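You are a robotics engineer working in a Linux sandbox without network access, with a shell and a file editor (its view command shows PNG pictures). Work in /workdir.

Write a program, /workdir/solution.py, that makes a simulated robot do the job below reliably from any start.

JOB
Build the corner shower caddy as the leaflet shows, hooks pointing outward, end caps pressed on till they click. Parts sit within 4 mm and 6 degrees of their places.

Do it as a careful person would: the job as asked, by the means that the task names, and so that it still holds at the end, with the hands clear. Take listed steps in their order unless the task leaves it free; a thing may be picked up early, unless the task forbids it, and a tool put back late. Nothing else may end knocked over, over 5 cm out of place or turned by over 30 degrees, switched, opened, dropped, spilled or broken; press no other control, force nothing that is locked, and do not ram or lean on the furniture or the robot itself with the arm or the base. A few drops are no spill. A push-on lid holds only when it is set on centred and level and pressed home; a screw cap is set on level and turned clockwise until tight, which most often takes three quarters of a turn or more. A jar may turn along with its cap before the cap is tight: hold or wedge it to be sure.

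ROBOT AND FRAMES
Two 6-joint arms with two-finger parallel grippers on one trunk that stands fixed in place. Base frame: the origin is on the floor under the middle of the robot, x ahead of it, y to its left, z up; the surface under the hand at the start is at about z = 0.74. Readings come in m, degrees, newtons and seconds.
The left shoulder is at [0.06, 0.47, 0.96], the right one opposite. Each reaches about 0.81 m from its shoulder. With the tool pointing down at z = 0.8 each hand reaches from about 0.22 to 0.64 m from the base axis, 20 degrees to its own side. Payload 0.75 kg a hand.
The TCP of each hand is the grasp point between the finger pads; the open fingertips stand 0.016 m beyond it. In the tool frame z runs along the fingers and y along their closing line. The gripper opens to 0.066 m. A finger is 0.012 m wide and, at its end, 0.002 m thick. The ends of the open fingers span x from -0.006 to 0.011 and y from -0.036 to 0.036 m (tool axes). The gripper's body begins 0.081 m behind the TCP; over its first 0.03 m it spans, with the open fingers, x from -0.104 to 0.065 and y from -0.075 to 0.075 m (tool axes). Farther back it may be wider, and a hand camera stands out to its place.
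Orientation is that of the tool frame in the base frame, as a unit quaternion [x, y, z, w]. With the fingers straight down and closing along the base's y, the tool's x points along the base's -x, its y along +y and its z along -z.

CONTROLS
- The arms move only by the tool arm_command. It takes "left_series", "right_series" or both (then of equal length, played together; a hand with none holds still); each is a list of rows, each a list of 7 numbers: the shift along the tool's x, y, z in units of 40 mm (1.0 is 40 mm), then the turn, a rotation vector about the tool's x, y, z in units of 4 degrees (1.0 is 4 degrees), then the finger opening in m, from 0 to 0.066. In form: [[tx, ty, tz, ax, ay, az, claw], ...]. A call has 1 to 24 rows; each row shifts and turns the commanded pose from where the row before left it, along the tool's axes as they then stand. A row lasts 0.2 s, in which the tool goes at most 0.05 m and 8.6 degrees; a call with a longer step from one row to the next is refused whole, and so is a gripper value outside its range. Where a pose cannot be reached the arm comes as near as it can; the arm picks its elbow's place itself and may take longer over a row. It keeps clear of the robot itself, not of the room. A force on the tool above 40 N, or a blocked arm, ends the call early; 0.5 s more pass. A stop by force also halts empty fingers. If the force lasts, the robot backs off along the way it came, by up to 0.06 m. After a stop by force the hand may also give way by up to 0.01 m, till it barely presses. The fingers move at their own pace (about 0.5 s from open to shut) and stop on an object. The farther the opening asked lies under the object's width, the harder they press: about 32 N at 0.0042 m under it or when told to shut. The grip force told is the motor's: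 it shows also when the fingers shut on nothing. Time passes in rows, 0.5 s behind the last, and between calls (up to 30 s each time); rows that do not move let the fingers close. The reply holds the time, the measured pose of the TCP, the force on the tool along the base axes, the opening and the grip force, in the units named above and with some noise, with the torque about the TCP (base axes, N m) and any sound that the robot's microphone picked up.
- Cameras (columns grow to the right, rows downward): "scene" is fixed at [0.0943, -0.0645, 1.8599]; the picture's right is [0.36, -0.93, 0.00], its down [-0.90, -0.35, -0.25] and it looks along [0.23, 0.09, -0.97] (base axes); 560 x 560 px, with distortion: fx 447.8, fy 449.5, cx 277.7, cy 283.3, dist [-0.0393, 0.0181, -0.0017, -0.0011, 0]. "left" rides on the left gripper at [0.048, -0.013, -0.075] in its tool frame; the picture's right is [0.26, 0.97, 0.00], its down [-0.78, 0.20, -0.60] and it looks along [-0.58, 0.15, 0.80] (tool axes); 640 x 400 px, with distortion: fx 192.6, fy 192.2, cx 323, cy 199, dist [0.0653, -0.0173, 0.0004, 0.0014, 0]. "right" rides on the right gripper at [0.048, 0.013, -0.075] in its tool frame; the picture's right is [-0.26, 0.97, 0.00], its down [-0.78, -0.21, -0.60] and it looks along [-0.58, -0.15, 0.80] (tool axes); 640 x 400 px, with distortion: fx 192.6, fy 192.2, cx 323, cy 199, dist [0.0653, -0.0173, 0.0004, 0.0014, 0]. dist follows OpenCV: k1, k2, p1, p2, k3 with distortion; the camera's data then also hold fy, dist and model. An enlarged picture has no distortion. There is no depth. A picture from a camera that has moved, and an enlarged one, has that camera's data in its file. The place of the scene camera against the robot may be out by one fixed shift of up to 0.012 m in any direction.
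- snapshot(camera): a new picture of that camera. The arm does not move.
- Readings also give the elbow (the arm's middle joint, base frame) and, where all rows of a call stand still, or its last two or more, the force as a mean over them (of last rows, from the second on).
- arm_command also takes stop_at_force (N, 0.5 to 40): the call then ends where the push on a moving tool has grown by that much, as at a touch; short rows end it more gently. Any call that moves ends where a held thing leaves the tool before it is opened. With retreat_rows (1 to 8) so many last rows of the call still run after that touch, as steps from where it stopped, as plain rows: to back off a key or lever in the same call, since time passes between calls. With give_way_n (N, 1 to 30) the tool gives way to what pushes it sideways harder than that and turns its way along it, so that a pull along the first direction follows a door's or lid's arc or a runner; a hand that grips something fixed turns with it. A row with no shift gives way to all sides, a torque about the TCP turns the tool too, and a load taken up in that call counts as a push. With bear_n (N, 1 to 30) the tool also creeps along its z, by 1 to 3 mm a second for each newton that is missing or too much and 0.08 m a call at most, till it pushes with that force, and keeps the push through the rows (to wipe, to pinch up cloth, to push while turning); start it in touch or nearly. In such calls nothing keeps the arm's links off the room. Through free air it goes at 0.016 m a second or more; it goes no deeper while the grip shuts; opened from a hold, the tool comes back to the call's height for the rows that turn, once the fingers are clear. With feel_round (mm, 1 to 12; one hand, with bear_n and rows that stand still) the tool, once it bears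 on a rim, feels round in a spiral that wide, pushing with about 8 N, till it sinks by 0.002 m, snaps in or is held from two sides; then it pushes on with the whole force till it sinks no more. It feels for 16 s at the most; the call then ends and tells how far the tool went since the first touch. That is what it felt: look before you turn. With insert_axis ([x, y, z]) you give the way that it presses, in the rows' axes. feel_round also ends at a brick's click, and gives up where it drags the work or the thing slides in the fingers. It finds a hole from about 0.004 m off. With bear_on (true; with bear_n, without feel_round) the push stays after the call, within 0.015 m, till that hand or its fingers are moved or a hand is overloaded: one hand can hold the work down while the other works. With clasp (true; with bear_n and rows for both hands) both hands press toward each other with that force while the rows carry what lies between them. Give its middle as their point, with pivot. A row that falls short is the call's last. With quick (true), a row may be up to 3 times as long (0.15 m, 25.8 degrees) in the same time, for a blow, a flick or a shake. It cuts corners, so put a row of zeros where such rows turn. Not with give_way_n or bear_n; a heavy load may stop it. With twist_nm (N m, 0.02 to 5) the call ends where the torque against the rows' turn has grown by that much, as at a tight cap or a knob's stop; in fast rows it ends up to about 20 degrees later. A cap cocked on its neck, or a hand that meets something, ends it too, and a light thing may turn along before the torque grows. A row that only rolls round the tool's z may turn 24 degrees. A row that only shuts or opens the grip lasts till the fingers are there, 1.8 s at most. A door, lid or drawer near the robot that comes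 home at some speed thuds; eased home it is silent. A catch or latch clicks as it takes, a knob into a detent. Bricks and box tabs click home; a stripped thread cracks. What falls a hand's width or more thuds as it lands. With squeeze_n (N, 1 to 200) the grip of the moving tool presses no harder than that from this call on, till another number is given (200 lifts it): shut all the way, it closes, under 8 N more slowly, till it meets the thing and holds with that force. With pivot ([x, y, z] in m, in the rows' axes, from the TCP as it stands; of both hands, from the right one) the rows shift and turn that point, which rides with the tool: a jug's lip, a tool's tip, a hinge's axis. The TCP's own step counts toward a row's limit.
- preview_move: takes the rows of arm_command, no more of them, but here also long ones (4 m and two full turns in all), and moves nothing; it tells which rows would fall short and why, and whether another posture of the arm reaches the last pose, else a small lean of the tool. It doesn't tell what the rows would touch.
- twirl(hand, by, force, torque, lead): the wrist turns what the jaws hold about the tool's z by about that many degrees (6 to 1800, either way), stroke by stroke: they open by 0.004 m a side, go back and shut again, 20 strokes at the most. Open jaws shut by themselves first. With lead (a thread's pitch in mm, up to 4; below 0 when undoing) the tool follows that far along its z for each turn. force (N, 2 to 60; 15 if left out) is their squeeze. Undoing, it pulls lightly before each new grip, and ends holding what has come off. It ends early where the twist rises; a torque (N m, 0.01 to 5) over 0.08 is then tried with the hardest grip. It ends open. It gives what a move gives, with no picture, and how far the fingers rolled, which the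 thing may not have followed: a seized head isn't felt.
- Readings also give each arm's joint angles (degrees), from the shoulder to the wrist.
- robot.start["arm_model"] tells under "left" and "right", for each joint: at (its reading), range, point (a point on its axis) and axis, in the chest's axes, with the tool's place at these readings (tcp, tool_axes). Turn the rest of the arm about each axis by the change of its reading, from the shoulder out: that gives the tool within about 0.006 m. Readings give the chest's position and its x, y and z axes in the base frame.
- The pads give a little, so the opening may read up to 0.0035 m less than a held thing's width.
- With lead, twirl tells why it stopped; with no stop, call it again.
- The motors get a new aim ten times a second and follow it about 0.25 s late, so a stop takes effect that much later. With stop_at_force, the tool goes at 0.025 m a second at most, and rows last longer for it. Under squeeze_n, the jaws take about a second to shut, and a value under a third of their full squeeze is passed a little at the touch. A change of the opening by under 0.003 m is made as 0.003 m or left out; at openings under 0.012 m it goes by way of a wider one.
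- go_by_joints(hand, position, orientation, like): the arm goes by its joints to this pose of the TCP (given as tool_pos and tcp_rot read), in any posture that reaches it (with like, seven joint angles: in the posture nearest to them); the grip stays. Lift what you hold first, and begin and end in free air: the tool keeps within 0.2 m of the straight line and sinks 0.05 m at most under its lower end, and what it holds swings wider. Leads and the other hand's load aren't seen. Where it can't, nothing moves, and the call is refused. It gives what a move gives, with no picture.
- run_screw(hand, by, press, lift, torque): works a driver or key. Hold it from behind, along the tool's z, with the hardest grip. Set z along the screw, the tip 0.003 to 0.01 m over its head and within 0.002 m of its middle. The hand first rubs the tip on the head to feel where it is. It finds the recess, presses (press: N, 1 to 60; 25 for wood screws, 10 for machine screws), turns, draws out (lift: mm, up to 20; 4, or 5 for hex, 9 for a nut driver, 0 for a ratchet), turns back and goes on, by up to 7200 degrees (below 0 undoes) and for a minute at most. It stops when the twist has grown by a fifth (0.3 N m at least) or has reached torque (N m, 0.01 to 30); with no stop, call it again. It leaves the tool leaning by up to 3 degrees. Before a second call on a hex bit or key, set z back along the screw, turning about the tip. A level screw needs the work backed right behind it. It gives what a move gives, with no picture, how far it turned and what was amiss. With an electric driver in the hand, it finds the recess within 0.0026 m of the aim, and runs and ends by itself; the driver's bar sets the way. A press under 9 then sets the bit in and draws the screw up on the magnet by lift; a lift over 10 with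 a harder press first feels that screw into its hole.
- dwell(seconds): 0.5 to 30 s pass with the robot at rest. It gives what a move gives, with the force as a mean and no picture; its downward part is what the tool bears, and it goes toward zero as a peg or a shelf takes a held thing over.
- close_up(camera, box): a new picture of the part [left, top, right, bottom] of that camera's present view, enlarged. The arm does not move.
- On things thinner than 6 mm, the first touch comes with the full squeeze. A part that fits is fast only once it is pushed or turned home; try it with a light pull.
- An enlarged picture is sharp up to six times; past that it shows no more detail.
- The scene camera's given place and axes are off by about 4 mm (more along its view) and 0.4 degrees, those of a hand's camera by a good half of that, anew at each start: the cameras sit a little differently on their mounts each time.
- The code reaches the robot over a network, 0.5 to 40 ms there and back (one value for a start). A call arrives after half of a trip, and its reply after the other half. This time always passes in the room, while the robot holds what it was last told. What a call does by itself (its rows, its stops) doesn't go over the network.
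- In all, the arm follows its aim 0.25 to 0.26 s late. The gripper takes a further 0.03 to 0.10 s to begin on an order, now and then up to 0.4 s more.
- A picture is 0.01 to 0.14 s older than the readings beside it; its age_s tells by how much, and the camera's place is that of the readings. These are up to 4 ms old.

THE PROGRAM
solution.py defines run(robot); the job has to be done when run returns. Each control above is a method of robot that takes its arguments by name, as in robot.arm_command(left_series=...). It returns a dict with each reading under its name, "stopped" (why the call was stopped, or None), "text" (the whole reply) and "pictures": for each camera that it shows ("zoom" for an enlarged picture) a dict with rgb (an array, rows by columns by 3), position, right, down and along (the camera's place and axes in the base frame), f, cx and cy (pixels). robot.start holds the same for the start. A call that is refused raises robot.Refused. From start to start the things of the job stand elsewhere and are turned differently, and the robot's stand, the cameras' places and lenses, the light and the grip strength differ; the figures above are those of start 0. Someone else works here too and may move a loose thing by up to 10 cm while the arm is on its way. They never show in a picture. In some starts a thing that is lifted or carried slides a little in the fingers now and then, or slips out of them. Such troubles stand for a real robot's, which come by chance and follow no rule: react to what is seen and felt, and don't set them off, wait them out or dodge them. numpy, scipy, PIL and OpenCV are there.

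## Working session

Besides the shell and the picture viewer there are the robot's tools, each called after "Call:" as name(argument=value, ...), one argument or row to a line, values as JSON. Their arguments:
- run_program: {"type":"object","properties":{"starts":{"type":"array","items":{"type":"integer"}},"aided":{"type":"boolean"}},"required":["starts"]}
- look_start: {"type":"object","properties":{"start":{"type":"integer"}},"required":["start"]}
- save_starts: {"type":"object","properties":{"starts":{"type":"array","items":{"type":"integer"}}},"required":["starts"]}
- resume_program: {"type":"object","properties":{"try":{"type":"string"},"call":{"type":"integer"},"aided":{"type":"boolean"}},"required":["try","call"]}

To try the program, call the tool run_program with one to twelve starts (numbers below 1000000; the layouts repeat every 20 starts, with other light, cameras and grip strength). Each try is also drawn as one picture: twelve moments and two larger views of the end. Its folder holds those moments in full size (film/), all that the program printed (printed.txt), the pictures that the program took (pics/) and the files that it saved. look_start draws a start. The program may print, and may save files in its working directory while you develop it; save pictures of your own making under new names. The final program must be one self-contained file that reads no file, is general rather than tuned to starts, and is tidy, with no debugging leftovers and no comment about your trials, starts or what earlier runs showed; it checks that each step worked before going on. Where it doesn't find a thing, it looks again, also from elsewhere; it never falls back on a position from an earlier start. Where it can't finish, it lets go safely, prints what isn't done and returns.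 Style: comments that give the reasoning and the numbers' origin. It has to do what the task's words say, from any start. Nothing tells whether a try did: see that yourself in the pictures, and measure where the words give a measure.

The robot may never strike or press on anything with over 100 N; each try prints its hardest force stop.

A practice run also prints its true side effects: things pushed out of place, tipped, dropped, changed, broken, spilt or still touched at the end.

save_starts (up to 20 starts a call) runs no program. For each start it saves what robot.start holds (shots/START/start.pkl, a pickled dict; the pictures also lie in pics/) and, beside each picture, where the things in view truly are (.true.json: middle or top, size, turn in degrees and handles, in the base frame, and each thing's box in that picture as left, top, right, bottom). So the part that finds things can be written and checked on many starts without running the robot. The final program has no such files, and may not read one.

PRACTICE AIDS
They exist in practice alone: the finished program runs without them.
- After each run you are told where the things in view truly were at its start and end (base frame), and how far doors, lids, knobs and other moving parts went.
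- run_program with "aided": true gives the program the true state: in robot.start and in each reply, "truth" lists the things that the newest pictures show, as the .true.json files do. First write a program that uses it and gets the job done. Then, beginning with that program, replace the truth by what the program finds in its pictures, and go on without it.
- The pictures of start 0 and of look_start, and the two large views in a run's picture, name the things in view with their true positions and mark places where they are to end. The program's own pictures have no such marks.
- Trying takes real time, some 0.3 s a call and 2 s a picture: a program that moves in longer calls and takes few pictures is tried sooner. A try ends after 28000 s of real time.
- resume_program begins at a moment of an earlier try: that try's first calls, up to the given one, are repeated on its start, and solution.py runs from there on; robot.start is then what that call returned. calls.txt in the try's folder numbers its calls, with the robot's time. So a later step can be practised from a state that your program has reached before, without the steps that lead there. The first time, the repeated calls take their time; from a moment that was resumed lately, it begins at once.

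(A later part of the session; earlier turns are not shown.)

View /tmp/m.jpg

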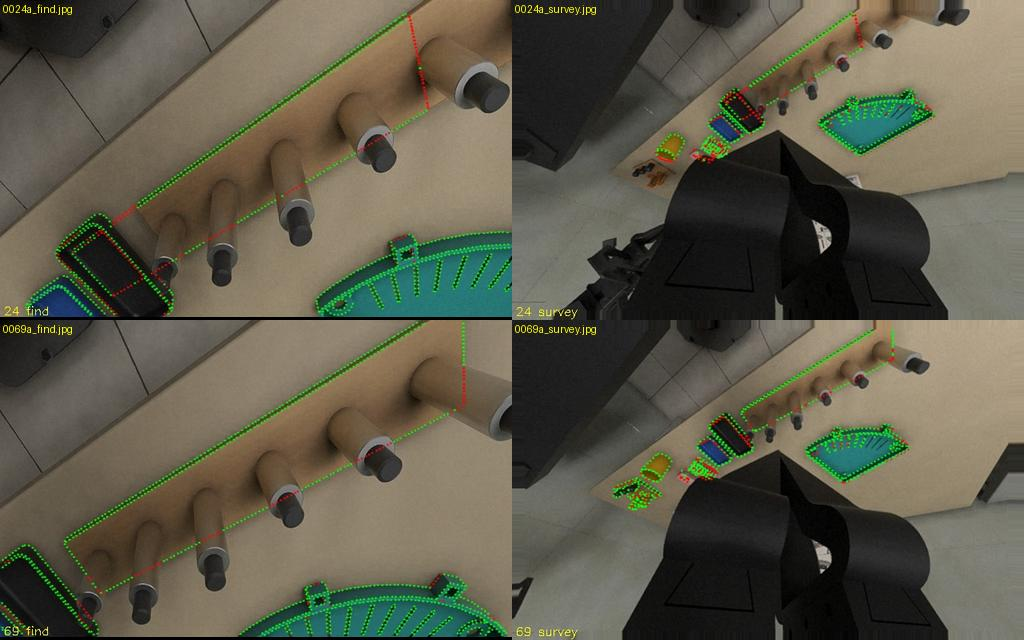

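```bash
cd /workdir && cat > /tmp/e.py <<'E'
import sys;sys.path.insert(0,'dev');from sub import *
sub(W,'''        patches = []
        for T in''','''        patches, extent = [], max(0.05, 0.8 * length(thing.cloud[:, :2]).max())
        for T in''')
sub(W,"patch[0][:3, 3]) < 0.05), None)","patch[0][:3, 3]) < extent), None)")
sub(W,'''        self.table, self.leads, self.tripod = np.zeros(PLAN.shape[:2], bool), [], Body(self.estimate)
''','''        self.table, self.leads, self.tripod = np.zeros(PLAN.shape[:2], bool), [], Body(self.estimate)
        for arm in self.arms:
            self.calibrate(arm)
''')
sub(W,'''        for arm in self.arms:
            self.calibrate(arm)
        for x, y in ((0.5''','''        for x, y in ((0.5''')
E
python3 /tmp/e.py; ls runs/031_start2[0-6]/v/*wide* runs/030_start2[0-6]/v/*wide* | awk -F/ '{a[$2]=a[$2]" "substr($4,1,4)} END{for(k in a)print k,a[k]}' | sort; grep -E "crossing|travel" runs/031_start22/log.txt | awk '$1>313' | head -24 | cut -c1-130; cat dev/why.py | head -30; sed -n 1,200p dev/harness.py | grep -n "def " 
```

```text
030_start20  0153 0304 0644 0714
030_start21  0151 0454 0521 0763 0778 0782
030_start22  0174 0296 0529 0636
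030_start23  0105 0316 0321 0324 0327 0331 0340 0343 0346 0349 0356 0359 0362 0365 0372 0376 0379 0382 0385
030_start24  0558
030_start26  0305 0309 0318 0321 0328 0331 0338 0341
031_start20  0163 0167 0170 0173 0177 0179 0181 0185 0188 0191 0195 0198 0201 0205 0553 0558
031_start21  0048 0097 0099 0102 0105 0108 0111 0113 0115 0118 0120 0122 0124 0126 0129 0131 0133 0135 0137 0139 0141 0143 0145 0149 0151 0154 0157 0160 0163 0165 0167 0170 0173 0175 0177 0179 0182 0184 0186 0188 0190 0192 0194 0196 0198 0202 0204 0207 0210 0213 0216 0218 0220 0223 0226 0228 0230 0232 0235 0237 0239 0241 0243 0245 0247 0249 0251
031_start22  0317 0321 0323 0327 0329 0333 0335 0339 0342 0344 0346 0348 0350 0352 0355 0357 0359 0361 0363 0365 0367 0369 0371 0375 0379 0381 0384 0388 0390 0394 0396 0398 0400 0402 0404 0406 0409 0411 0413 0415 0417 0419 0421 0423 0425 0429 0433 0435 0438 0442 0444 0448 0450 0453 0455 0459 0461 0463 0465 0467 0469 0471 0474 0476 0478 0480 0482 0484 0486 0488 0492 0496 0498 0502 0504 0506 0509 0511 0515 0517 0519 0521 0523 0525 0527 0529 0532 0534 0536 0538 0540 0542 0544 0546
031_start23  0141 0333 0337 0340 0343 0346 0348 0351 0360 0363 0371 0374 0383 0386
031_start26  0311 0315 0318 0322 0325 0329 0367 0372 0374 0377 0380 0383 0385 0388 0390 0393 0395 0397 0399 0401 0403 0405 0407 0409 0411 0413 0415 0417 0421 0425 0427 0430 0433 0435 0438 0440 0443 0445 0447 0449 0451 0453 0455 0457 0459 0461 0463 0465 0467 0471 0475 0477 0480 0483 0486 0488 0491 0493 0496 0498 0500 0502 0504 0506 0508 0510 0512 0514 0516 0518 0520
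315  589   travel right [ 0.32 -0.36  1.09] room 25.0 via 0.91 1.11 [ 22. -18. 104.   1.  90.  -0.]
319  605   travel right [ 0.3  -0.24  1.03] room 25.0 via 1.11 1.05 [ 43. -12. 109.   1.  72.   0.]
321  614    crossing [ 0.35 -0.34  0.74] inf None
321  614   travel right [ 0.28 -0.3   1.05] room 25.0 via 1.05 1.07 [ 38. -18. 112.   1.  83.  -0.]
325  630   travel right [ 0.3  -0.24  1.03] room 25.0 via 1.07 1.05 [ 43. -12. 110.   1.  72.   0.]
327  638    crossing [ 0.35 -0.34  0.74] inf None
327  638   travel right [ 0.36 -0.32  1.03] room 25.0 via 1.05 1.05 [ 26. -11. 109.   1.  71.   0.]
331  669   travel right [ 0.3  -0.24  1.03] room 25.0 via 1.05 1.05 [ 43. -12. 110.   1.  72.  -0.]
333  678    crossing [ 0.35 -0.34  0.74] inf None
333  678   travel right [ 0.3  -0.47  1.04] room 25.0 via 1.05 1.06 [  0. -23. 117.   1.  87.  -0.]
337  686   travel right [ 0.31 -0.24  1.03] room 25.0 via 1.06 1.05 [ 42. -12. 110.   1.  72.  -0.]
339  693    crossing [ 0.36 -0.35  0.74] 0.01 [ 0.36 -0.34  0.73]
340  738   travel right [ 0.37 -0.49  1.04] room 25.0 via 1.05 1.06 [ -4. -14. 111.   1.  76.  -0.]
342  749   travel right [ 0.45 -0.32  1.02] room 25.0 via 1.05 1.04 [ 20.  -2. 104.   1.  58.  -0.]
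344  753   travel right [ 0.44 -0.47  1.02] room 25.0 via 1.04 1.04 [ -0.  -6. 106.   1.  64.  -0.]
346  758   travel right [ 0.24 -0.14  1.03] room 25.0 via 1.04 1.05 [ 60.  -7. 106.   1.  66.  -0.]
348  765   travel right [ 0.34 -0.15  1.02] room 25.0 via 1.05 1.04 [ 48.  -1. 102.   1.  58.  -0.]
350  773   travel right [ 0.43 -0.16  1.  ] room 25.0 via 1.04 1.02 [40.  7. 98.  1. 47. -0.]
352  781   travel right [ 0.34 -0.33  1.03] room 25.0 via 1.02 1.05 [ 26. -18. 116.   1.  68.  -1.]
353  783   travel left [0.25 0.14 1.02] room 25.0 via 1.15 1.04 [-60.  -7. 106.  -2.  63.  -2.]
355  786   travel left [0.34 0.16 1.01] room 25.0 via 1.04 1.03 [-48.  -2. 103.  -2.  56.  -2.]
357  788   travel left [0.44 0.17 1.  ] room 25.0 via 1.04 1.02 [-38.   7.  98.  -2.  45.  -1.]
359  790   travel left [0.28 0.28 1.04] room 25.0 via 1.02 1.06 [-40. -18. 113.  -2.  79.  -2.]
361  792   travel left [0.36 0.32 1.04] room 25.0 via 1.06 1.06 [-27. -13. 109.  -2.  73.  -2.]
import sys,glob;sys.path.insert(0,'/workdir/dev')
import harness,numpy as np
m=harness.load();globals().update(m.__dict__)
def last(run,tag='step'): return m.dev.unsnap(sorted(glob.glob(f'/workdir/runs/{run}*/v/*{tag}*.pkl'))[-1],None)
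def why(b,thing,T0,arms=None):
    ob=b.obstacles(without=thing)
    for arm in arms or b.arms:
        for h in holds(thing):
            for t in thing.likenesses[:2]:
                T=T0@t@h.tool
                if arm.ease(T)>-18: print(arm.side[0],h.text,round(yaw_of(t)),'ease',round(arm.ease(T)),round(arm.ease(lifted(T,45))),arm.joints_for(T).round(),'gap',round(min(room(ob,apply(lifted(T,u),finger_cloud(h.opening))) for u in (0,25)),1),round(room(ob,apply(T,HAND_CLOUD)),1))
6:def source(folder='/workdir/dev'): return ''.join(open(f'{folder}/{p}.py').read() for p in PARTS)
7:def load(text=None):
12:    def __init__(s,robot,dev,n=0):
14:    def keep(s,name,kw,r):
18:    def __getattr__(s,name):
19:        def call(**kw):
26:def calls(run):
37:def with_rgb(run,c):
41:    def __init__(s,run,dev,n=0):
43:    def arm_command(s,**kw):
46:    def picture(s,**kw):
53:def truth_of(st):
58:def sheet(ims,out,cols):
63:    def __init__(s,m): s.m=m;s.out='.';s.f=None;s.robot=None;s.t0=time.time();s.truth=None;s.wait=0;s.quiet=False
64:    def open(s,out):
66:    def note(s,*a):
68:    def draw(s,view,wanted,bench):
75:    def show(s,views,wanted,bench,tag):
78:    def look(s,bench,views,thing,tag):
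81:    def compare(s,bench,things=None):
89:    def snap(s,bench,tag,extra=None):
92:            def persistent_id(p,o):
97:    def unsnap(s,path,robot):
101:            def persistent_load(u,i): return robot if i=='robot' else fresh.things[i[0]].solids[min(i[1],len(fresh.things[i[0]].solids)-1)]
```

```bash
cd /workdir && cat dev/wrapper.py && sed -n 60,110p dev/harness.py && grep -n -A12 "^def crossing" dev/s1_geom.py && grep -n "^def \|^class " dev/s1_geom.py | tr '\n' ';' && grep -n "stand_by" dev/s6_task.py dev/mock.py dev/ttop.py | cut -c1-120
```

```text
import os,sys
os.environ['OMP_NUM_THREADS']=os.environ['OPENBLAS_NUM_THREADS']='1'
sys.path.insert(0,'/workdir/dev')
import harness
def run(robot):
    import cv2;cv2.setNumThreads(1)
    text=open('/workdir/dev/frozen.py').read();open('source.py','w').write(text)
    m=harness.load(text);m.dev.open('.');m.print=lambda *a:m.dev.note('PRINT',*a) if a[0]!='Mishap:' else 0;m.dev.truth=harness.truth_of(int(os.getcwd().split('start')[-1].split('_')[0]))
    try:
        if robot.start.get('t',1)>0:
            path=open('/workdir/dev/resume.txt').read().strip();n=int(os.path.basename(path)[:4]);R=harness.Recorder(robot,m.dev,n)
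            R.start=harness.pickle.load(open('/workdir/shots/0/start.pkl','rb'))
            bench,fitter=m.dev.unsnap(path,R)
            if os.path.exists('/workdir/dev/hook.py'): exec(open('/workdir/dev/hook.py').read(),dict(m.__dict__,bench=bench,fitter=fitter,m=m))
            elif 'mishap' in path:
                try: fitter.recover()
                except m.Mishap as e: m.dev.note('MISHAP in first recover',e);fitter.recover()
            fitter.build();fitter.leave()
        else:
            m.START=int(os.getcwd().split('start')[-1].split('_')[0])
            if os.path.exists('/workdir/dev/patch.py'): exec(open('/workdir/dev/patch.py').read(),m.__dict__)
            m.run(harness.Recorder(robot,m.dev))
    finally: m.dev.note('END; waited',m.dev.wait)
    for k,i in enumerate(ims): W[h*(k//cols):h*(k//cols)+i.shape[0],w*(k%cols):w*(k%cols)+i.shape[1]]=i
    cv2.imwrite(out,W[...,::-1],[cv2.IMWRITE_JPEG_QUALITY,92] if out.endswith('jpg') else [])
class Dev:
    def __init__(s,m): s.m=m;s.out='.';s.f=None;s.robot=None;s.t0=time.time();s.truth=None;s.wait=0;s.quiet=False
    def open(s,out):
        s.out=out;os.makedirs(out+'/v',exist_ok=True);s.f=open(out+'/log.txt','w')
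    def note(s,*a):
        if not s.quiet: print('%3d %4.0f'%(s.robot.n if s.robot else 0,time.time()-s.t0),*[round(x,2) if isinstance(x,float) else x for x in a],file=s.f,flush=True)
    def draw(s,view,wanted,bench):
        im=np.clip(view.rgb*(125/max(40,np.percentile(view.rgb,80))),0,255).astype('u1')
        L=s.m.Lines(*bench.sights([view],wanted)[0],spacing=5)
        if len(L.points):
            L.measure(5);ok=np.any((np.abs(L.places)<1.2+.00025*view.f/L.points[:,2:])&(L.weights>.25),1)
            for u,o in zip(L.pixels,ok): cv2.circle(im,tuple(int(round(x*8)) for x in u),5,(0,255,0) if o else (255,0,0),-1,cv2.LINE_AA,3)
        return im
    def show(s,views,wanted,bench,tag):
        for k,v in enumerate(views):
            im=s.draw(v,wanted,bench);cv2.putText(im,f'{s.robot.n} {tag}',(4,394),0,.5,(255,255,0));sheet([im],f'{s.out}/v/{s.robot.n:04d}{"abcd"[k]}_{tag.replace(" ","_")}.jpg',1)
    def look(s,bench,views,thing,tag):
        s.show(views,bench.known(),bench,tag+' '+thing.name);rest=[t for t in bench.known() if t is not thing]
        s.note('  look',tag,thing.name,np.array([bench.agreement([v],[thing]) for v in views]),'rest',np.array([bench.agreement([v],rest) for v in views]));s.compare(bench,[thing])
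    def compare(s,bench,things=None):
        m=s.m
        for t in things or bench.known():
            if t.name not in OFF or not s.truth: continue
            c=m.apply(t.T,np.array(OFF[t.name])*1e-3);same=[x for x in s.truth if x['name']==TRUE.get(t.name,t.name)]
            if not same: continue
            x=min(same,key=lambda x:m.length(c-x['centre']))
            s.note('  truth',t.name,(c-x['centre'])*1e3,'yaw',float(m.wrap(m.yaw_of(t.T)-x['yaw'],t.period or 1e-9)),'tilt',float(m.tilt_of(t.T)),x.get('tilt'))
    def snap(s,bench,tag,extra=None):
        m=s.m;solids={id(x):(i,k) for i,t in enumerate(bench.things) for k,x in enumerate(t.solids)}
        class P(pickle.Pickler):
            def persistent_id(p,o):
                if o is bench.robot: return 'robot'
                if isinstance(o,m.View): o.cache.clear()
                if isinstance(o,m.Solid): return solids.get(id(o))
        with open(f'{s.out}/v/{s.robot.n:04d}_{tag.replace(" ","_")}.pkl','wb') as f: P(f).dump((bench,extra))
    def unsnap(s,path,robot):
        class Fake: start=pickle.load(open('/workdir/shots/0/start.pkl','rb'))
        fresh=s.m.Bench(Fake)
        class U(pickle.Unpickler):
            def persistent_load(u,i): return robot if i=='robot' else fresh.things[i[0]].solids[min(i[1],len(fresh.things[i[0]].solids)-1)]
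        bench,extra=U(open(path,'rb')).load()
        for a,b in zip(bench.things,fresh.things):
            for k,v in b.__dict__.items():
                if k not in a.__dict__ or k in('solids','cloud','holds'): setattr(a,k,v)
        return bench,extra
68:def crossing(a, b, c, d):
69-    """The gap between the lines through a, b and through c, d, and the point midway across it."""
70-    s, t = np.linalg.lstsq(np.c_[b - a, c - d], c - a, rcond=None)[0]
71-    one, two = a + s * (b - a), c + t * (d - c)
72-    return length(two - one), (one + two) / 2
73-
74-
75-def yaw_of(T):
76-    """Turn about the vertical in degrees, whatever the lean."""
77-    return np.arctan2(T[1, 0] - T[0, 1], T[0, 0] + T[1, 1]) / DEG
78-
79-
80-def tilt_of(T):
16:def pose(position=(0, 0, 0), rotation=None):;24:def shift(x=0.0, y=0.0, z=0.0):;29:def lifted(T, millimetres):;33:def turn(axis, degrees):;37:def inv(T):;41:def apply(T, points):;45:def from_vector(d):;50:def to_vector(T):;54:def between(A, B, fraction):;59:def unit(v):;64:def length(v):;68:def crossing(a, b, c, d):;75:def yaw_of(T):;80:def tilt_of(T):;84:def flat(T):;89:def wrap(degrees, period=360.0):;93:def spread(xy, z, tilt, yaw):;102:class Solid:;137:def surface(solids, step):;150:def level(outline, z):;154:def hub(ring):;159:def closed(rings):;163:def lathe(profile, sides=28):;168:def oblong(x, y, radius=0.0, steps=4):;178:def block(xs, ys, zs, radius=0.0, steps=2):;dev/s6_task.py:167:    def stand_by(self, arm, point):
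dev/s6_task.py:235:            self.stand_by(taker, offer[:3, 3])
dev/s6_task.py:487:        self.stand_by(bench.other(arm), self.site.T[:3, 3])
dev/s6_task.py:533:                self.stand_by(bench.other(arm), place.T[:3, 3])
dev/s6_task.py:539:        self.stand_by(bench.other(arm), place.T[:3, 3])
dev/s6_task.py:557:        self.stand_by(bench.other(arm), place.T[:3, 3])
dev/s6_task.py:602:            self.stand_by(arm, middle + 0.03 * UP)
```

```bash
cd /workdir && cp -r dev /tmp/dev_032 && cat > /tmp/e.py <<'E'
import sys,re;sys.path.insert(0,'dev');from sub import *
sub(W,'''        self.table, self.leads, self.tripod = np.zeros(PLAN.shape[:2], bool), [], Body(self.estimate)
        for arm in self.arms:
            self.calibrate(arm)
''','''        self.table, self.table_tone, self.leads = np.zeros(PLAN.shape[:2], bool), {}, []
''')
sub(T,'''    fitter = Fitter(Bench(robot))
''','''    bench = Bench(robot)
    for arm in bench.arms:
        bench.calibrate(arm)
    fitter = Fitter(bench)
''')
cut(G,'def crossing(','def yaw_of','')
cut(W,'    def contrast(self, view):','    def table_top','''    def contrast(self, view):
        """Each pixel's tone against that of the bare table, and which pixels nothing known covers."""
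        free = view.valid & ~outline(view, self.scenery(view))
        tones = tone(view.slopes(0.8)[0])
        middle = (np.abs(PLAN[..., 0] - 0.48) < 0.16) & (np.abs(PLAN[..., 1]) < 0.55)
        middle &= self.plan_view(view, free, 0) > 0.99
        if middle.sum() * CELL ** 2 > 0.04:  # a close-up shows too little of the table
            self.table_tone[view.camera] = np.median(self.plan_view(view, tones, 0)[middle], 0)
        return tones - self.table_tone.get(view.camera, tone(TABLE_COLOUR)), free

''')
cut(W,'    def sights(self','    def support(','''    def scenery(self, view):
        """All the known bodies that may show in a view."""
        return (self.known() + [arm.fingers for arm in self.arms]
                + [arm.hand for arm in self.arms if arm.camera is not view.camera])

    def sights(self, views, wanted):
        return [(view, list(wanted), self.scenery(view)) for view in views]

''')
cut(W,'    def stray_patches(','    def locate(','''    def unexplained(self, thing, view):
        """From -1 to 1: how well each pixel suits a thing's colour; 0 where something known accounts for that."""
        accounted = outline(view, self.scenery(view), thing.colour) | outline(view, [arm.fingers for arm in self.arms])
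        telling = view.valid & (cv2.dilate(accounted.astype(np.uint8), np.ones((5, 5))) == 0)
        return np.float32(np.clip(5 * resemblance(self.contrast(view)[0], thing.colour) - 4, -1, 1) * telling)

    def stray_patches(self, thing, view):
        """Points behind the unexplained patches of a thing's colour and size, the nearest to where it fell first."""
        mask = cv2.morphologyEx(np.uint8(self.unexplained(thing, view) > 0.5), cv2.MORPH_CLOSE, np.ones((5, 5)))
        stats, pixels = (part[1:] for part in cv2.connectedComponentsWithStats(mask)[2:])
        rays = np.c_[(pixels - view.centre) / view.f, np.ones(len(pixels))] @ view.T[:3, :3].T
        depth = np.minimum(cast(view, self.scenery(view), pixels)[0],
                           (view.T[2, 3] - TABLE_Z) / np.maximum(-rays[:, 2], 0.1))
        points = view.T[:3, 3] + depth[:, None] * rays
        size = np.sqrt(stats[:, cv2.CC_STAT_AREA]) * depth / view.f / np.ptp(thing.mark, 0).mean()
        points = points[(size > 0.35) & (size < 2.2) & (depth > 0.15) & self.well_seen(view, points)]
        away = length((points - thing.T[:3, 3])[:, :2])
        return points[np.argsort(away)][np.sort(away) < 0.4]

    def silhouette(self, thing, view, point):
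        """Like unexplained, but what stands in front of the point says nothing against the thing being there."""
        pixels = np.stack(np.meshgrid(*(np.arange(2, size, 4) for size in view.size)), -1)
        depth = cast(view, self.scenery(view), pixels.reshape(-1, 2))[0].reshape(pixels.shape[:2])
        hidden = np.float32(depth < apply(inv(view.T), point)[2])
        return np.maximum(self.unexplained(thing, view), cv2.resize(hidden, view.valid.shape[::-1]) - 1)

    def tumbles(self, thing, views, point):
        """Of many ways in which a thing might lie or lean with its mark near a point, the few that suit
        the views best, by its edges and by how well it fills the patch of its colour."""
        random, rests, mark = self.estimate.random, [np.eye(4), *thing.rests(8)], thing.mark.mean(0)
        shifts = random.normal(0, 1.5 * MM + np.ptp(thing.mark, 0).mean() / 10, (200, 3))
        patches = [self.silhouette(thing, view, point) for view in views]

        def leant(T, degrees):
            middle = pose(apply(T, mark))
            return middle @ from_vector(np.r_[0, 0, 0, random.normal(0, degrees * DEG, 3)]) @ inv(middle) @ T

        def thrown(rest):
            T = leant(turn("z", random.uniform(0, 360)) @ rest, random.choice([2, 18]))
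            return pose(point - apply(T, mark)) @ T

        def rated(T):
            thing.put(None, T, np.zeros(6))
            edges, filling = np.zeros((2, len(shifts)))
            for view, patch in zip(views, patches):
                lines = Lines(view, [thing], spacing=8.0, probe=2.5)
                covered = 8 * np.argwhere(outline(view, [thing], thing.colour)[::8, ::8].T)
                if len(lines.points) and len(covered):
                    moves = shifts @ view.T[:3, :2] * lines.scale / MM
                    edges += lines.score(lines.pixels[:, None] + moves, 4.5) / np.sqrt(len(lines.points))
                    filling += cv2.remap(patch, np.float32(covered[:, None] + moves), None, cv2.INTER_NEAREST).sum(0)
            scores = edges * np.maximum(filling, 1)
            # Where the pictures leave it open, a thing more likely rests than leans.
            steady = max(rest[2, :3] @ T[2, :3] for rest in rests)
            return scores.max() * (1 + 0.1 * steady ** 60), pose(shifts[scores.argmax()]) @ T

        found, best = [rated(thrown(rests[trial % len(rests)])) for trial in range(1000)], []
        for degrees in (0, 8, 4):
            found += [rated(leant(T, degrees)) for T in best for _ in range(15)]
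            best = []
            for _, T in sorted(found, key=lambda guess: -guess[0]):
                if len(best) < 12 and all(deviation(thing, T, other)[2:].max() > 15 for other in best):
                    best.append(T)
        return best[:6]

    def find_fallen(self, thing, arm, view):
        """A thing that has fallen may lie anyhow, and on anything. It takes a view from each hand to tell
        where and how. The second one also tells how far along the first line of sight the thing is."""
        other, size = self.other(arm), length(thing.cloud - thing.mark.mean(0)).max()
        for point in self.stray_patches(thing, view)[:2]:
            self.stand_by(other, point)
            self.contrast(self.locate(other))
            line = point + np.linspace(0.1, 1.3, 25)[:, None] * size * unit(view.T[:3, 3] - point)
            views = [self.close_up(each, line[:12], 1.3 * size / MM) for each in (arm, other)]
            dev.snap(self, 'pair', (thing, views, line, dev.truth))  #D
            if self.make_out(thing, views, line):
                return self.mark_known(thing)

    def make_out(self, thing, views, line):
        start, fits, seen = self.estimate.save(), [], apply(inv(views[1].T), line)
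        blur = np.ptp(thing.mark, 0).mean() / 3 * views[1].f / seen[0, 2]
        patch = cv2.GaussianBlur(self.silhouette(thing, views[1], line[5]) + 1, (0, 0), blur)
        point = line[cv2.remap(patch, np.float32(views[1].pixels(seen[None])), None, cv2.INTER_LINEAR).argmax()]
        for T in self.tumbles(thing, views, point):
            self.estimate.restore(start)
            thing.put(None, T, spread(10, 10, 10, 10))
            self.estimate.fit(self.sights(views, [thing]), (5, 4, 2.5, 1.2))
            (share,), (count,) = self.support(views, [thing])
            fits.append(((share - 0.5) * np.sqrt(count), self.estimate.save()))
        self.estimate.restore(max(fits, key=lambda fit: fit[0])[1])
        thing.loosen(spread(2, 2, 4, 4))
        agreement = self.match(views, self.known() + [thing], [thing])
        dev.note('   FALLEN', thing.name, agreement, thing.T[:3, 3], round(tilt_of(thing.T)), np.array([f[0] for f in fits]), (point[2] - TABLE_Z) / MM)  #D
        dev.show(views, [thing], self, 'fallen')  #D
        dev.compare(self, [thing])  #D
        if agreement > 0.73:
            return True
        self.estimate.restore(start)
        return False

''')
sub(W,'''    def rests(self):
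        """The ways it can stand or lie, upright first: on a face of its hull from which any lean lifts its middle."""
''','''    def rests(self, lean=15):
        """The ways it can stand or lie, upright first: on a face of its hull from which such a lean lifts its middle."""
''')
sub(W,'turn("x", 15))','turn("x", lean))')
cut(T,'    def stand_by(','    def approach(','')
sub(W,'''    def glance(self''','''    def stand_by(self, arm, point):
        """Keep out of the other hand's way, looking at its work from the side, and from farther off if need be."""
        obstacles, cloud = self.obstacles(), np.r_[HAND_CLOUD, finger_cloud(0)]
        posts = [aimed(point + 0.02 * UP, arm.bearing(point) - swing * np.sign(arm.shoulder[1]), 48) @ shift(-10, 0, -back)
                 for back in range(300, 551, 50) for swing in (27, 0)]
        T = next((T for T in posts if arm.ease(T) > -8 and room(obstacles, apply(T, cloud)) > 15), posts[0])
        if length(T[:3, 3] - arm.hand.T[:3, 3]) > 0.04:
            self.travel(arm, T, opening=0)

    def glance(self''')
s=open(T).read().replace('self.stand_by(arm, middle','self.bench.stand_by(arm, middle').replace('self.stand_by(','bench.stand_by(');open(T,'w').write(s)
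# rough holds
sub(T,'''    def __init__(self, pinch, width, opening, cost, makeshift=False):
        self.tool, self.width, self.opening = pinch @ inv(PINCH), width, opening
        self.cost, self.makeshift = cost, makeshift
''','''    def __init__(self, pinch, width, opening, cost, makeshift=False, give=5.0):
        self.tool, self.width, self.opening = pinch @ inv(PINCH), width, min(opening, WIDE_OPEN)
        self.cost, self.makeshift = cost, makeshift
        self.readings = max(1.0, width - give), width + give / 6  # of the opening, once the thing is held
''')
sub(T,"min(width + 12, WIDE_OPEN),\n","width + 12,\n")
sub(T,"if not max(1.0, hold.width - 5) < arm.width < hold.width + 0.8:","if not hold.readings[0] < arm.width < hold.readings[1]:")
sub(T,'''def pushes(thing):''','''def rough_holds(thing):
    """Pinches from above across a thing as it happens to lie. The narrower it is there, the less it will swivel."""
    cloud, found = apply(thing.T, thing.cloud), []
    top = np.r_[cloud.mean(0)[:2], cloud[:, 2].max()]
    for heading, tilt, depth, along in product(range(0, 360, 15), (0, 25), (2, 6, 12), (-12, 0, 12)):
        pinch = lifted(aimed(top, heading, tilt), -depth) @ shift(along)
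        x, y, z = apply(inv(pinch), cloud).T / MM
        y = y[(np.abs(x) < 6) & (z < 3)]
        if len(y) > 8 and 8 < np.ptp(y) < 57:
            found.append(Hold(inv(thing.T) @ pinch @ shift(0, y.min() + np.ptp(y) / 2), np.ptp(y), np.ptp(y) + 10,
                              np.ptp(y) / 4 - depth / 2 + abs(along) / 12 + tilt / 25, give=12))
    return found


def pushes(thing):''')
sub(T,'''        if abs(T[2, 1]) > 0.45:
''','''        if abs(T[2, 1]) > (0.7 if arm.held else 0.45):
''')
sub(T,'''        if thing.fallen:
            bench.lose(thing)  # it may not lie as it seemed to
        raise Mishap(f"there is no way to take the {thing.name} where it has to go")
''','''        plan = thing.fallen and self.choose(thing, thing.T, thing.T, bench.arms, rough_holds(thing))
        if not plan:
            if thing.fallen:
                bench.lose(thing)  # it may not lie as it seemed to
            raise Mishap(f"there is no way to take the {thing.name} where it has to go")
        dev.note('ROUGH', thing.name)  #D
        bench.retire(bench.other(plan[0]))
        self.pick(thing, *plan)
        self.unload(plan[0], [])
        bench.seek()
''')
cut(T,'    def unload(self','    def draw_base','''    def unload(self, arm, rests):
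        """Set down what the hand holds, wherever that can be done, in one of these ways.
        Failing that it is leant towards its underside and left to tip over."""
        bench, thing, obstacles = self.bench, arm.held, self.bench.obstacles()
        bench.retire(bench.other(arm))
        R = between(thing.T, flat(thing.T), 35 / max(35, tilt_of(thing.T)))[:3, :3]
        leaning = pose(-(thing.cloud @ R[2]).min() * UP, R)
        for rest in [*rests, leaning]:
            for T in self.spots(thing, arm, rest):
                if self.best_turn(arm, thing, T, inv(thing.T) @ arm.hand.T, arm.width + 4, obstacles)[0] < np.inf:
                    self.set_down(arm, T)
                    return bench.lose(thing) if rest is leaning else None
        raise Mishap(f"there is no room to set the {thing.name} down")

''')
s=open(T).read().replace('self.unload(arm)\n','self.unload(arm, arm.held.rests())\n');open(T,'w').write(s)
sub(G,'import cv2','from itertools import product\n\nimport cv2')
E
python3 /tmp/e.py; sed -n 1,16p dev/s1_geom.py; grep -n -A4 "^def flat\|^def between" dev/s1_geom.py; sed -n 10,25p dev/harness.py
```

```text
from itertools import product

import cv2
import numpy as np
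from scipy.spatial import ConvexHull, cKDTree
from scipy.spatial.transform import Rotation

MM = 0.001
DEG = np.pi / 180
TABLE_Z = 0.74
UP = np.array([0.0, 0.0, 1.0])


# ---------------------------------------------------------------------------
# Poses: 4 x 4 matrices, in metres
# ---------------------------------------------------------------------------
56:def between(A, B, fraction):
57-    """Straight line and shortest turn from pose A to pose B."""
58-    return A @ from_vector(to_vector(inv(A) @ B) * fraction)
59-
60-
--
79:def flat(T):
80-    """The same place and heading, standing on the table."""
81-    return pose((T[0, 3], T[1, 3], TABLE_Z)) @ turn("z", yaw_of(T))
82-
83-
    text=text or source();name='/tmp/caddy_%d.py'%os.getpid();open(name,'w').write(text);exec(compile(text,name,'exec'),m.__dict__);return m
class Recorder:
    def __init__(s,robot,dev,n=0):
        s.robot=robot;s.dev=dev;s.start=robot.start;s.Refused=robot.Refused;s.n=n;s.f=open('calls.pkl','wb');s.keep('start',{},robot.start);dev.robot=s
    def keep(s,name,kw,r):
        r=dict(r);r['pictures']={k:{a:b for a,b in p.items() if a!='rgb'} for k,p in (r.get('pictures') or {}).items()}
        if r.get('truth'): s.dev.truth=r['truth']
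        pickle.dump((s.n,name,kw,r),s.f);s.f.flush()
    def __getattr__(s,name):
        def call(**kw):
            s.n+=1;t=time.time();r=getattr(s.robot,name)(**kw);s.dev.wait+=time.time()-t;s.keep(name,kw,r)
            odd=[l for l in r['text'].split('\n') if l and not l.startswith(('t:','left_','right_','chest','left joints','right joints')) and name=='arm_command']
            odd=[l for l in odd if not l.startswith('stops so far')]
            if odd: s.dev.note('  TEXT',odd)
            return r
        return call
```

```bash
cd /workdir && cat >> dev/patch.py <<'E'
if 60<=START<80:
    def build(self):
        b=self.bench;rng=np.random.default_rng(START);self.step()
        order=[b.long_legs[0],b.hooks[0],b.caps[0],b.grid,b.soap_pan,b.pot,b.short_legs[2],b.hooks[1],b.soap,b.drip_pan]
        _scan=b.scan;count=[0]
        def scan(s,p):
            count[0]+=1
            if count[0]>4: raise Mishap('GAVE UP')
            return _scan(p)
        Bench.scan=scan
        for t in order:
            try:
                plan=self.choose(t,t.T,t.T,b.arms)
                if not plan: dev.note('RESULT no first plan',t.name);continue
                arm=plan[0];b.retire(b.other(arm));self.pick(t,*plan)
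                h=rng.uniform(25,70) if t in b.legs+b.hooks+b.caps else rng.uniform(100,200)
                arm.slide(lifted(arm.hand.T,h),16);arm.held=None
                T=shift(0,-np.sign(t.T[1,3])*rng.uniform(5,40),10)@arm.hand.T
                if t in b.legs+b.hooks+b.caps: arm.slide(T,16)
                arm.set_fingers(arm.width+7);arm.set_fingers(arm.opening);arm.slide(lifted(arm.hand.T,40),16)
                dev.note('DROPPING',t.name,round(h));b.lose(t);count[0]=0;b.seek()
                goal=pose((.42,0,.85))@turn('z',-90)
                for k in range(2):
                    how='plain' if self.choose(t,t.T,goal,b.arms) else 'makeshift' if tilt_of(t.T)>30 and makeshift_holds(t) and self.choose(t,t.T,t.T,b.arms,makeshift_holds(t)) else None
                    dev.note('RESULT',t.name,'scans',count[0],'tilt',round(tilt_of(t.T)),how);dev.compare(b,[t])
                    if how: break
                    count[0]=0;self.put_aside(t,goal)
            except Mishap as e:
                dev.note('RESULT MISHAP',t.name,e);dev.snap(b,'mishap',self)
                for arm in b.arms:
                    try:
                        if arm.held: arm.held.put(None,arm.held.T,np.zeros(6));arm.held.known=False;arm.held=None;arm.set_fingers(66)
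                        arm.slide(lifted(arm.hand.T,30))
                    except Mishap: pass
                if not t.known: t.fallen=False;t.parent=Body(b.estimate)
                b.leads.clear()
    Fitter.build=build
E
python3 build.py && OMP_NUM_THREADS=1 timeout 400 python3 dev/mock.py 30 2>&1 | tail -5
```

```text
30 [] The caddy is built. calls 416 aside 4 room 19.15 t 63
```

Call:
run_program(
  starts=[60,61,62,63,64],
  aided=true,
)

```text
start 60: the program ran to its end; ended at 808 s after 331 calls; force stops 1, the hardest at 41 N; side effects: cc long0 on the floor; picture: runs/033_start60/film.png
truly, at the start (base frame, m): caddy base middle [0.503, -0.004, 0.753], turned -91.0 degrees; hook shelf middle [0.46, 0.277, 0.75], turned -91.0 degrees; soap shelf middle [0.468, -0.336, 0.75], turned -93.0 degrees; long leg middle [0.32, 0.445, 0.812], turned -93.0 degrees; short leg middle [0.317, 0.395, 0.797], turned -93.0 degrees; long leg middle [0.311, 0.295, 0.812], turned -93.0 degrees; short leg middle [0.314, 0.345, 0.797], turned -93.0 degrees; long leg middle [0.308, 0.246, 0.812], turned -93.0 degrees; short leg middle [0.305, 0.196, 0.797], turned -93.0 degrees; flannel hook middle [0.289, -0.371, 0.777], turned -95.0 degrees; flannel hook middle [0.283, -0.43, 0.777], turned -95.0 degrees; drip pan middle [0.329, 0.098, 0.751], turned -6.0 degrees; soap pan middle [0.286, -0.013, 0.75], turned 5.0 degrees; drain grid middle [0.338, -0.107, 0.752], turned 17.0 degrees; rose soap middle [0.274, -0.19, 0.75], turned 5.0 degrees; brush pot middle [0.322, -0.279, 0.775], turned -80.0 degrees
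truly, at the end (base frame, m): caddy base middle [0.503, -0.004, 0.753], turned -91.0 degrees; hook shelf middle [0.46, 0.277, 0.75], turned -91.0 degrees; soap shelf middle [0.468, -0.336, 0.75], turned -93.0 degrees; long leg middle [0.309, 0.296, 0.812], turned -94.0 degrees; short leg middle [0.313, 0.346, 0.797], turned -94.0 degrees; long leg middle [0.306, 0.246, 0.812], turned -94.0 degrees; short leg middle [0.288, 0.133, 0.767], turned -129.0 degrees; flannel hook middle [0.303, -0.316, 0.763], turned 103.0 degrees; flannel hook middle [0.335, -0.423, 0.746], turned -55.0 degrees; drip pan middle [0.328, 0.09, 0.751], turned -2.0 degrees; soap pan middle [0.284, -0.019, 0.75], turned 5.0 degrees; drain grid middle [0.339, -0.109, 0.752], turned 17.0 degrees; rose soap middle [0.275, -0.188, 0.75], turned 4.0 degrees; brush pot middle [0.339, -0.185, 0.764], turned 160.0 degrees; end cap middle [0.276, -0.226, 0.751], turned 148.0 degrees; end cap middle [0.231, -0.395, 0.766], turned -95.0 degrees

start 61: the program ran to its end; ended at 761 s after 318 calls; force stops 0; side effects: none; picture: runs/033_start61/film.png
truly, at the start (base frame, m): caddy base middle [0.604, -0.019, 0.753], turned -102.0 degrees; hook shelf middle [0.618, 0.31, 0.75], turned -91.0 degrees; soap shelf middle [0.628, -0.339, 0.75], turned -99.0 degrees; long leg middle [0.424, 0.401, 0.812], turned -100.0 degrees; short leg middle [0.416, 0.352, 0.797], turned -100.0 degrees; long leg middle [0.399, 0.253, 0.812], turned -100.0 degrees; short leg middle [0.408, 0.302, 0.797], turned -100.0 degrees; long leg middle [0.391, 0.204, 0.812], turned -100.0 degrees; short leg middle [0.383, 0.155, 0.797], turned -100.0 degrees; flannel hook middle [0.423, -0.44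, 0.777], turned -100.0 degrees; flannel hook middle [0.412, -0.499, 0.777], turned -100.0 degrees; drip pan middle [0.402, 0.06, 0.751], turned -8.0 degrees; soap pan middle [0.383, -0.031, 0.75], turned 5.0 degrees; drain grid middle [0.365, -0.112, 0.752], turned 7.0 degrees; rose soap middle [0.427, -0.198, 0.75], turned 9.0 degrees; brush pot middle [0.472, -0.292, 0.775], turned -104.0 degrees
truly, at the end (base frame, m): caddy base middle [0.604, -0.019, 0.753], turned -102.0 degrees; hook shelf middle [0.618, 0.31, 0.75], turned -91.0 degrees; soap shelf middle [0.628, -0.339, 0.75], turned -99.0 degrees; long leg middle [0.422, 0.38, 0.812], turned -95.0 degrees; short leg middle [0.415, 0.352, 0.797], turned -99.0 degrees; long leg middle [0.399, 0.254, 0.812], turned -99.0 degrees; short leg middle [0.407, 0.303, 0.797], turned -99.0 degrees; long leg middle [0.391, 0.204, 0.812], turned -99.0 degrees; short leg middle [0.405, 0.052, 0.754], turned -94.0 degrees; flannel hook middle [0.502, -0.406, 0.746], turned -121.0 degrees; flannel hook middle [0.526, -0.506, 0.754], turned -136.0 degrees; drip pan middle [0.401, 0.056, 0.751], turned -4.0 degrees; soap pan middle [0.383, -0.028, 0.75], turned 2.0 degrees; drain grid middle [0.362, -0.118, 0.752], turned -3.0 degrees; rose soap middle [0.424, -0.186, 0.75], turned 7.0 degrees; brush pot middle [0.377, -0.37, 0.764], turned 64.0 degrees

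start 62: the program ran to its end; ended at 726 s after 322 calls; force stops 0; side effects: cc long0 on the floor; picture: runs/033_start62/film.png
truly, at the start (base frame, m): caddy base middle [0.605, -0.026, 0.753], turned -97.0 degrees; hook shelf middle [0.628, 0.281, 0.75], turned -110.0 degrees; soap shelf middle [0.598, -0.36, 0.75], turned -77.0 degrees; long leg middle [0.403, 0.447, 0.812], turned -84.0 degrees; short leg middle [0.409, 0.397, 0.797], turned -84.0 degrees; long leg middle [0.42, 0.298, 0.812], turned -84.0 degrees; short leg middle [0.414, 0.348, 0.797], turned -84.0 degrees; long leg middle [0.425, 0.248, 0.812], turned -84.0 degrees; short leg middle [0.43, 0.199, 0.797], turned -84.0 degrees; flannel hook middle [0.416, -0.403, 0.777], turned -77.0 degrees; flannel hook middle [0.429, -0.462, 0.777], turned -77.0 degrees; drip pan middle [0.381, 0.088, 0.751], turned 20.0 degrees; soap pan middle [0.363, -0.055, 0.75], turned -10.0 degrees; drain grid middle [0.444, -0.166, 0.752], turned 20.0 degrees; rose soap middle [0.355, -0.197, 0.75], turned -7.0 degrees; brush pot middle [0.367, -0.272, 0.775], turned -107.0 degrees
truly, at the end (base frame, m): caddy base middle [0.605, -0.026, 0.753], turned -97.0 degrees; hook shelf middle [0.628, 0.281, 0.75], turned -110.0 degrees; soap shelf middle [0.598, -0.36, 0.75], turned -77.0 degrees; long leg middle [0.193, 0.384, 0.01], turned -125.0 degrees; short leg middle [0.403, 0.38, 0.797], turned -83.0 degrees; long leg middle [0.419, 0.298, 0.812], turned -83.0 degrees; short leg middle [0.413, 0.348, 0.797], turned -83.0 degrees; long leg middle [0.424, 0.248, 0.812], turned -83.0 degrees; short leg middle [0.43, 0.199, 0.797], turned -83.0 degrees; flannel hook middle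 [0.44, -0.555, 0.746], turned -54.0 degrees; flannel hook middle [0.517, -0.465, 0.746], turned -79.0 degrees; drip pan middle [0.358, 0.077, 0.751], turned 10.0 degrees; soap pan middle [0.362, -0.052, 0.75], turned -18.0 degrees; drain grid middle [0.442, -0.169, 0.752], turned 20.0 degrees; rose soap middle [0.361, -0.195, 0.75], turned -15.0 degrees; brush pot middle [0.379, -0.413, 0.774], turned 1.0 degrees

start 63: the program ran to its end; ended at 480 s after 225 calls; force stops 0; side effects: none; picture: runs/033_start63/film.png
truly, at the start (base frame, m): caddy base middle [0.573, -0.04, 0.753], turned -87.0 degrees; hook shelf middle [0.569, 0.285, 0.75], turned -84.0 degrees; soap shelf middle [0.585, -0.364, 0.75], turned -86.0 degrees; long leg middle [0.389, 0.417, 0.812], turned -83.0 degrees; short leg middle [0.395, 0.367, 0.797], turned -83.0 degrees; long leg middle [0.406, 0.268, 0.812], turned -83.0 degrees; short leg middle [0.401, 0.318, 0.797], turned -83.0 degrees; long leg middle [0.412, 0.218, 0.812], turned -83.0 degrees; short leg middle [0.418, 0.169, 0.797], turned -83.0 degrees; flannel hook middle [0.41, -0.423, 0.777], turned -107.0 degrees; flannel hook middle [0.392, -0.48, 0.777], turned -107.0 degrees; drip pan middle [0.39, 0.069, 0.751], turned -7.0 degrees; soap pan middle [0.394, -0.018, 0.75], turned 14.0 degrees; drain grid middle [0.362, -0.109, 0.752], turned 0.0 degrees; rose soap middle [0.394, -0.184, 0.75], turned -7.0 degrees; brush pot middle [0.414, -0.302, 0.775], turned -86.0 degrees
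truly, at the end (base frame, m): caddy base middle [0.573, -0.04, 0.753], turned -87.0 degrees; hook shelf middle [0.569, 0.285, 0.75], turned -84.0 degrees; soap shelf middle [0.585, -0.364, 0.75], turned -86.0 degrees; long leg middle [0.36, 0.45, 0.757], turned 141.0 degrees; short leg middle [0.394, 0.368, 0.797], turned -83.0 degrees; long leg middle [0.406, 0.268, 0.812], turned -83.0 degrees; short leg middle [0.4, 0.318, 0.797], turned -83.0 degrees; long leg middle [0.412, 0.218, 0.812], turned -83.0 degrees; short leg middle [0.414, 0.151, 0.797], turned -84.0 degrees; flannel hook middle [0.487, -0.461, 0.746], turned -108.0 degrees; flannel hook middle [0.388, -0.476, 0.756], turned 27.0 degrees; drip pan middle [0.387, 0.066, 0.751], turned -6.0 degrees; soap pan middle [0.394, -0.017, 0.75], turned 14.0 degrees; drain grid middle [0.359, -0.111, 0.752], turned 3.0 degrees; rose soap middle [0.397, -0.168, 0.75], turned -10.0 degrees; brush pot middle [0.47, -0.367, 0.764], turned 177.0 degrees

start 64: the program ran to its end; ended at 593 s after 265 calls; force stops 0; side effects: none; picture: runs/033_start64/film.png
truly, at the start (base frame, m): caddy base middle [0.61, -0.056, 0.753], turned -89.0 degrees; hook shelf middle [0.562, 0.247, 0.75], turned -86.0 degrees; soap shelf middle [0.606, -0.366, 0.75], turned -84.0 degrees; long leg middle [0.389, 0.382, 0.812], turned -86.0 degrees; short leg middle [0.392, 0.332, 0.797], turned -86.0 degrees; long leg middle [0.398, 0.232, 0.812], turned -86.0 degrees; short leg middle [0.395, 0.282, 0.797], turned -86.0 degrees; long leg middle [0.401, 0.182, 0.812], turned -86.0 degrees; short leg middle [0.404, 0.132, 0.797], turned -86.0 degrees; flannel hook middle [0.393, -0.413, 0.777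], turned -86.0 degrees; flannel hook middle [0.396, -0.473, 0.777], turned -86.0 degrees; drip pan middle [0.398, 0.052, 0.751], turned 1.0 degrees; soap pan middle [0.371, -0.03, 0.75], turned 12.0 degrees; drain grid middle [0.406, -0.116, 0.752], turned -6.0 degrees; rose soap middle [0.437, -0.19, 0.75], turned -8.0 degrees; brush pot middle [0.356, -0.287, 0.775], turned -82.0 degrees
truly, at the end (base frame, m): caddy base middle [0.61, -0.056, 0.753], turned -89.0 degrees; hook shelf middle [0.562, 0.247, 0.75], turned -86.0 degrees; soap shelf middle [0.606, -0.366, 0.75], turned -84.0 degrees; long leg middle [0.389, 0.38, 0.812], turned -87.0 degrees; short leg middle [0.391, 0.33, 0.797], turned -87.0 degrees; long leg middle [0.397, 0.23, 0.812], turned -87.0 degrees; short leg middle [0.394, 0.28, 0.797], turned -87.0 degrees; long leg middle [0.4, 0.157, 0.812], turned -86.0 degrees; short leg middle [0.408, 0.116, 0.76], turned 108.0 degrees; flannel hook middle [0.468, -0.33, 0.746], turned 73.0 degrees; flannel hook middle [0.399, -0.522, 0.753], turned -67.0 degrees; drip pan middle [0.397, 0.055, 0.751], turned 0.0 degrees; soap pan middle [0.368, -0.039, 0.75], turned 25.0 degrees; drain grid middle [0.342, -0.118, 0.752], turned -6.0 degrees; rose soap middle [0.437, -0.173, 0.75], turned -52.0 degrees; brush pot middle [0.351, -0.285, 0.775], turned -83.0 degrees
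```

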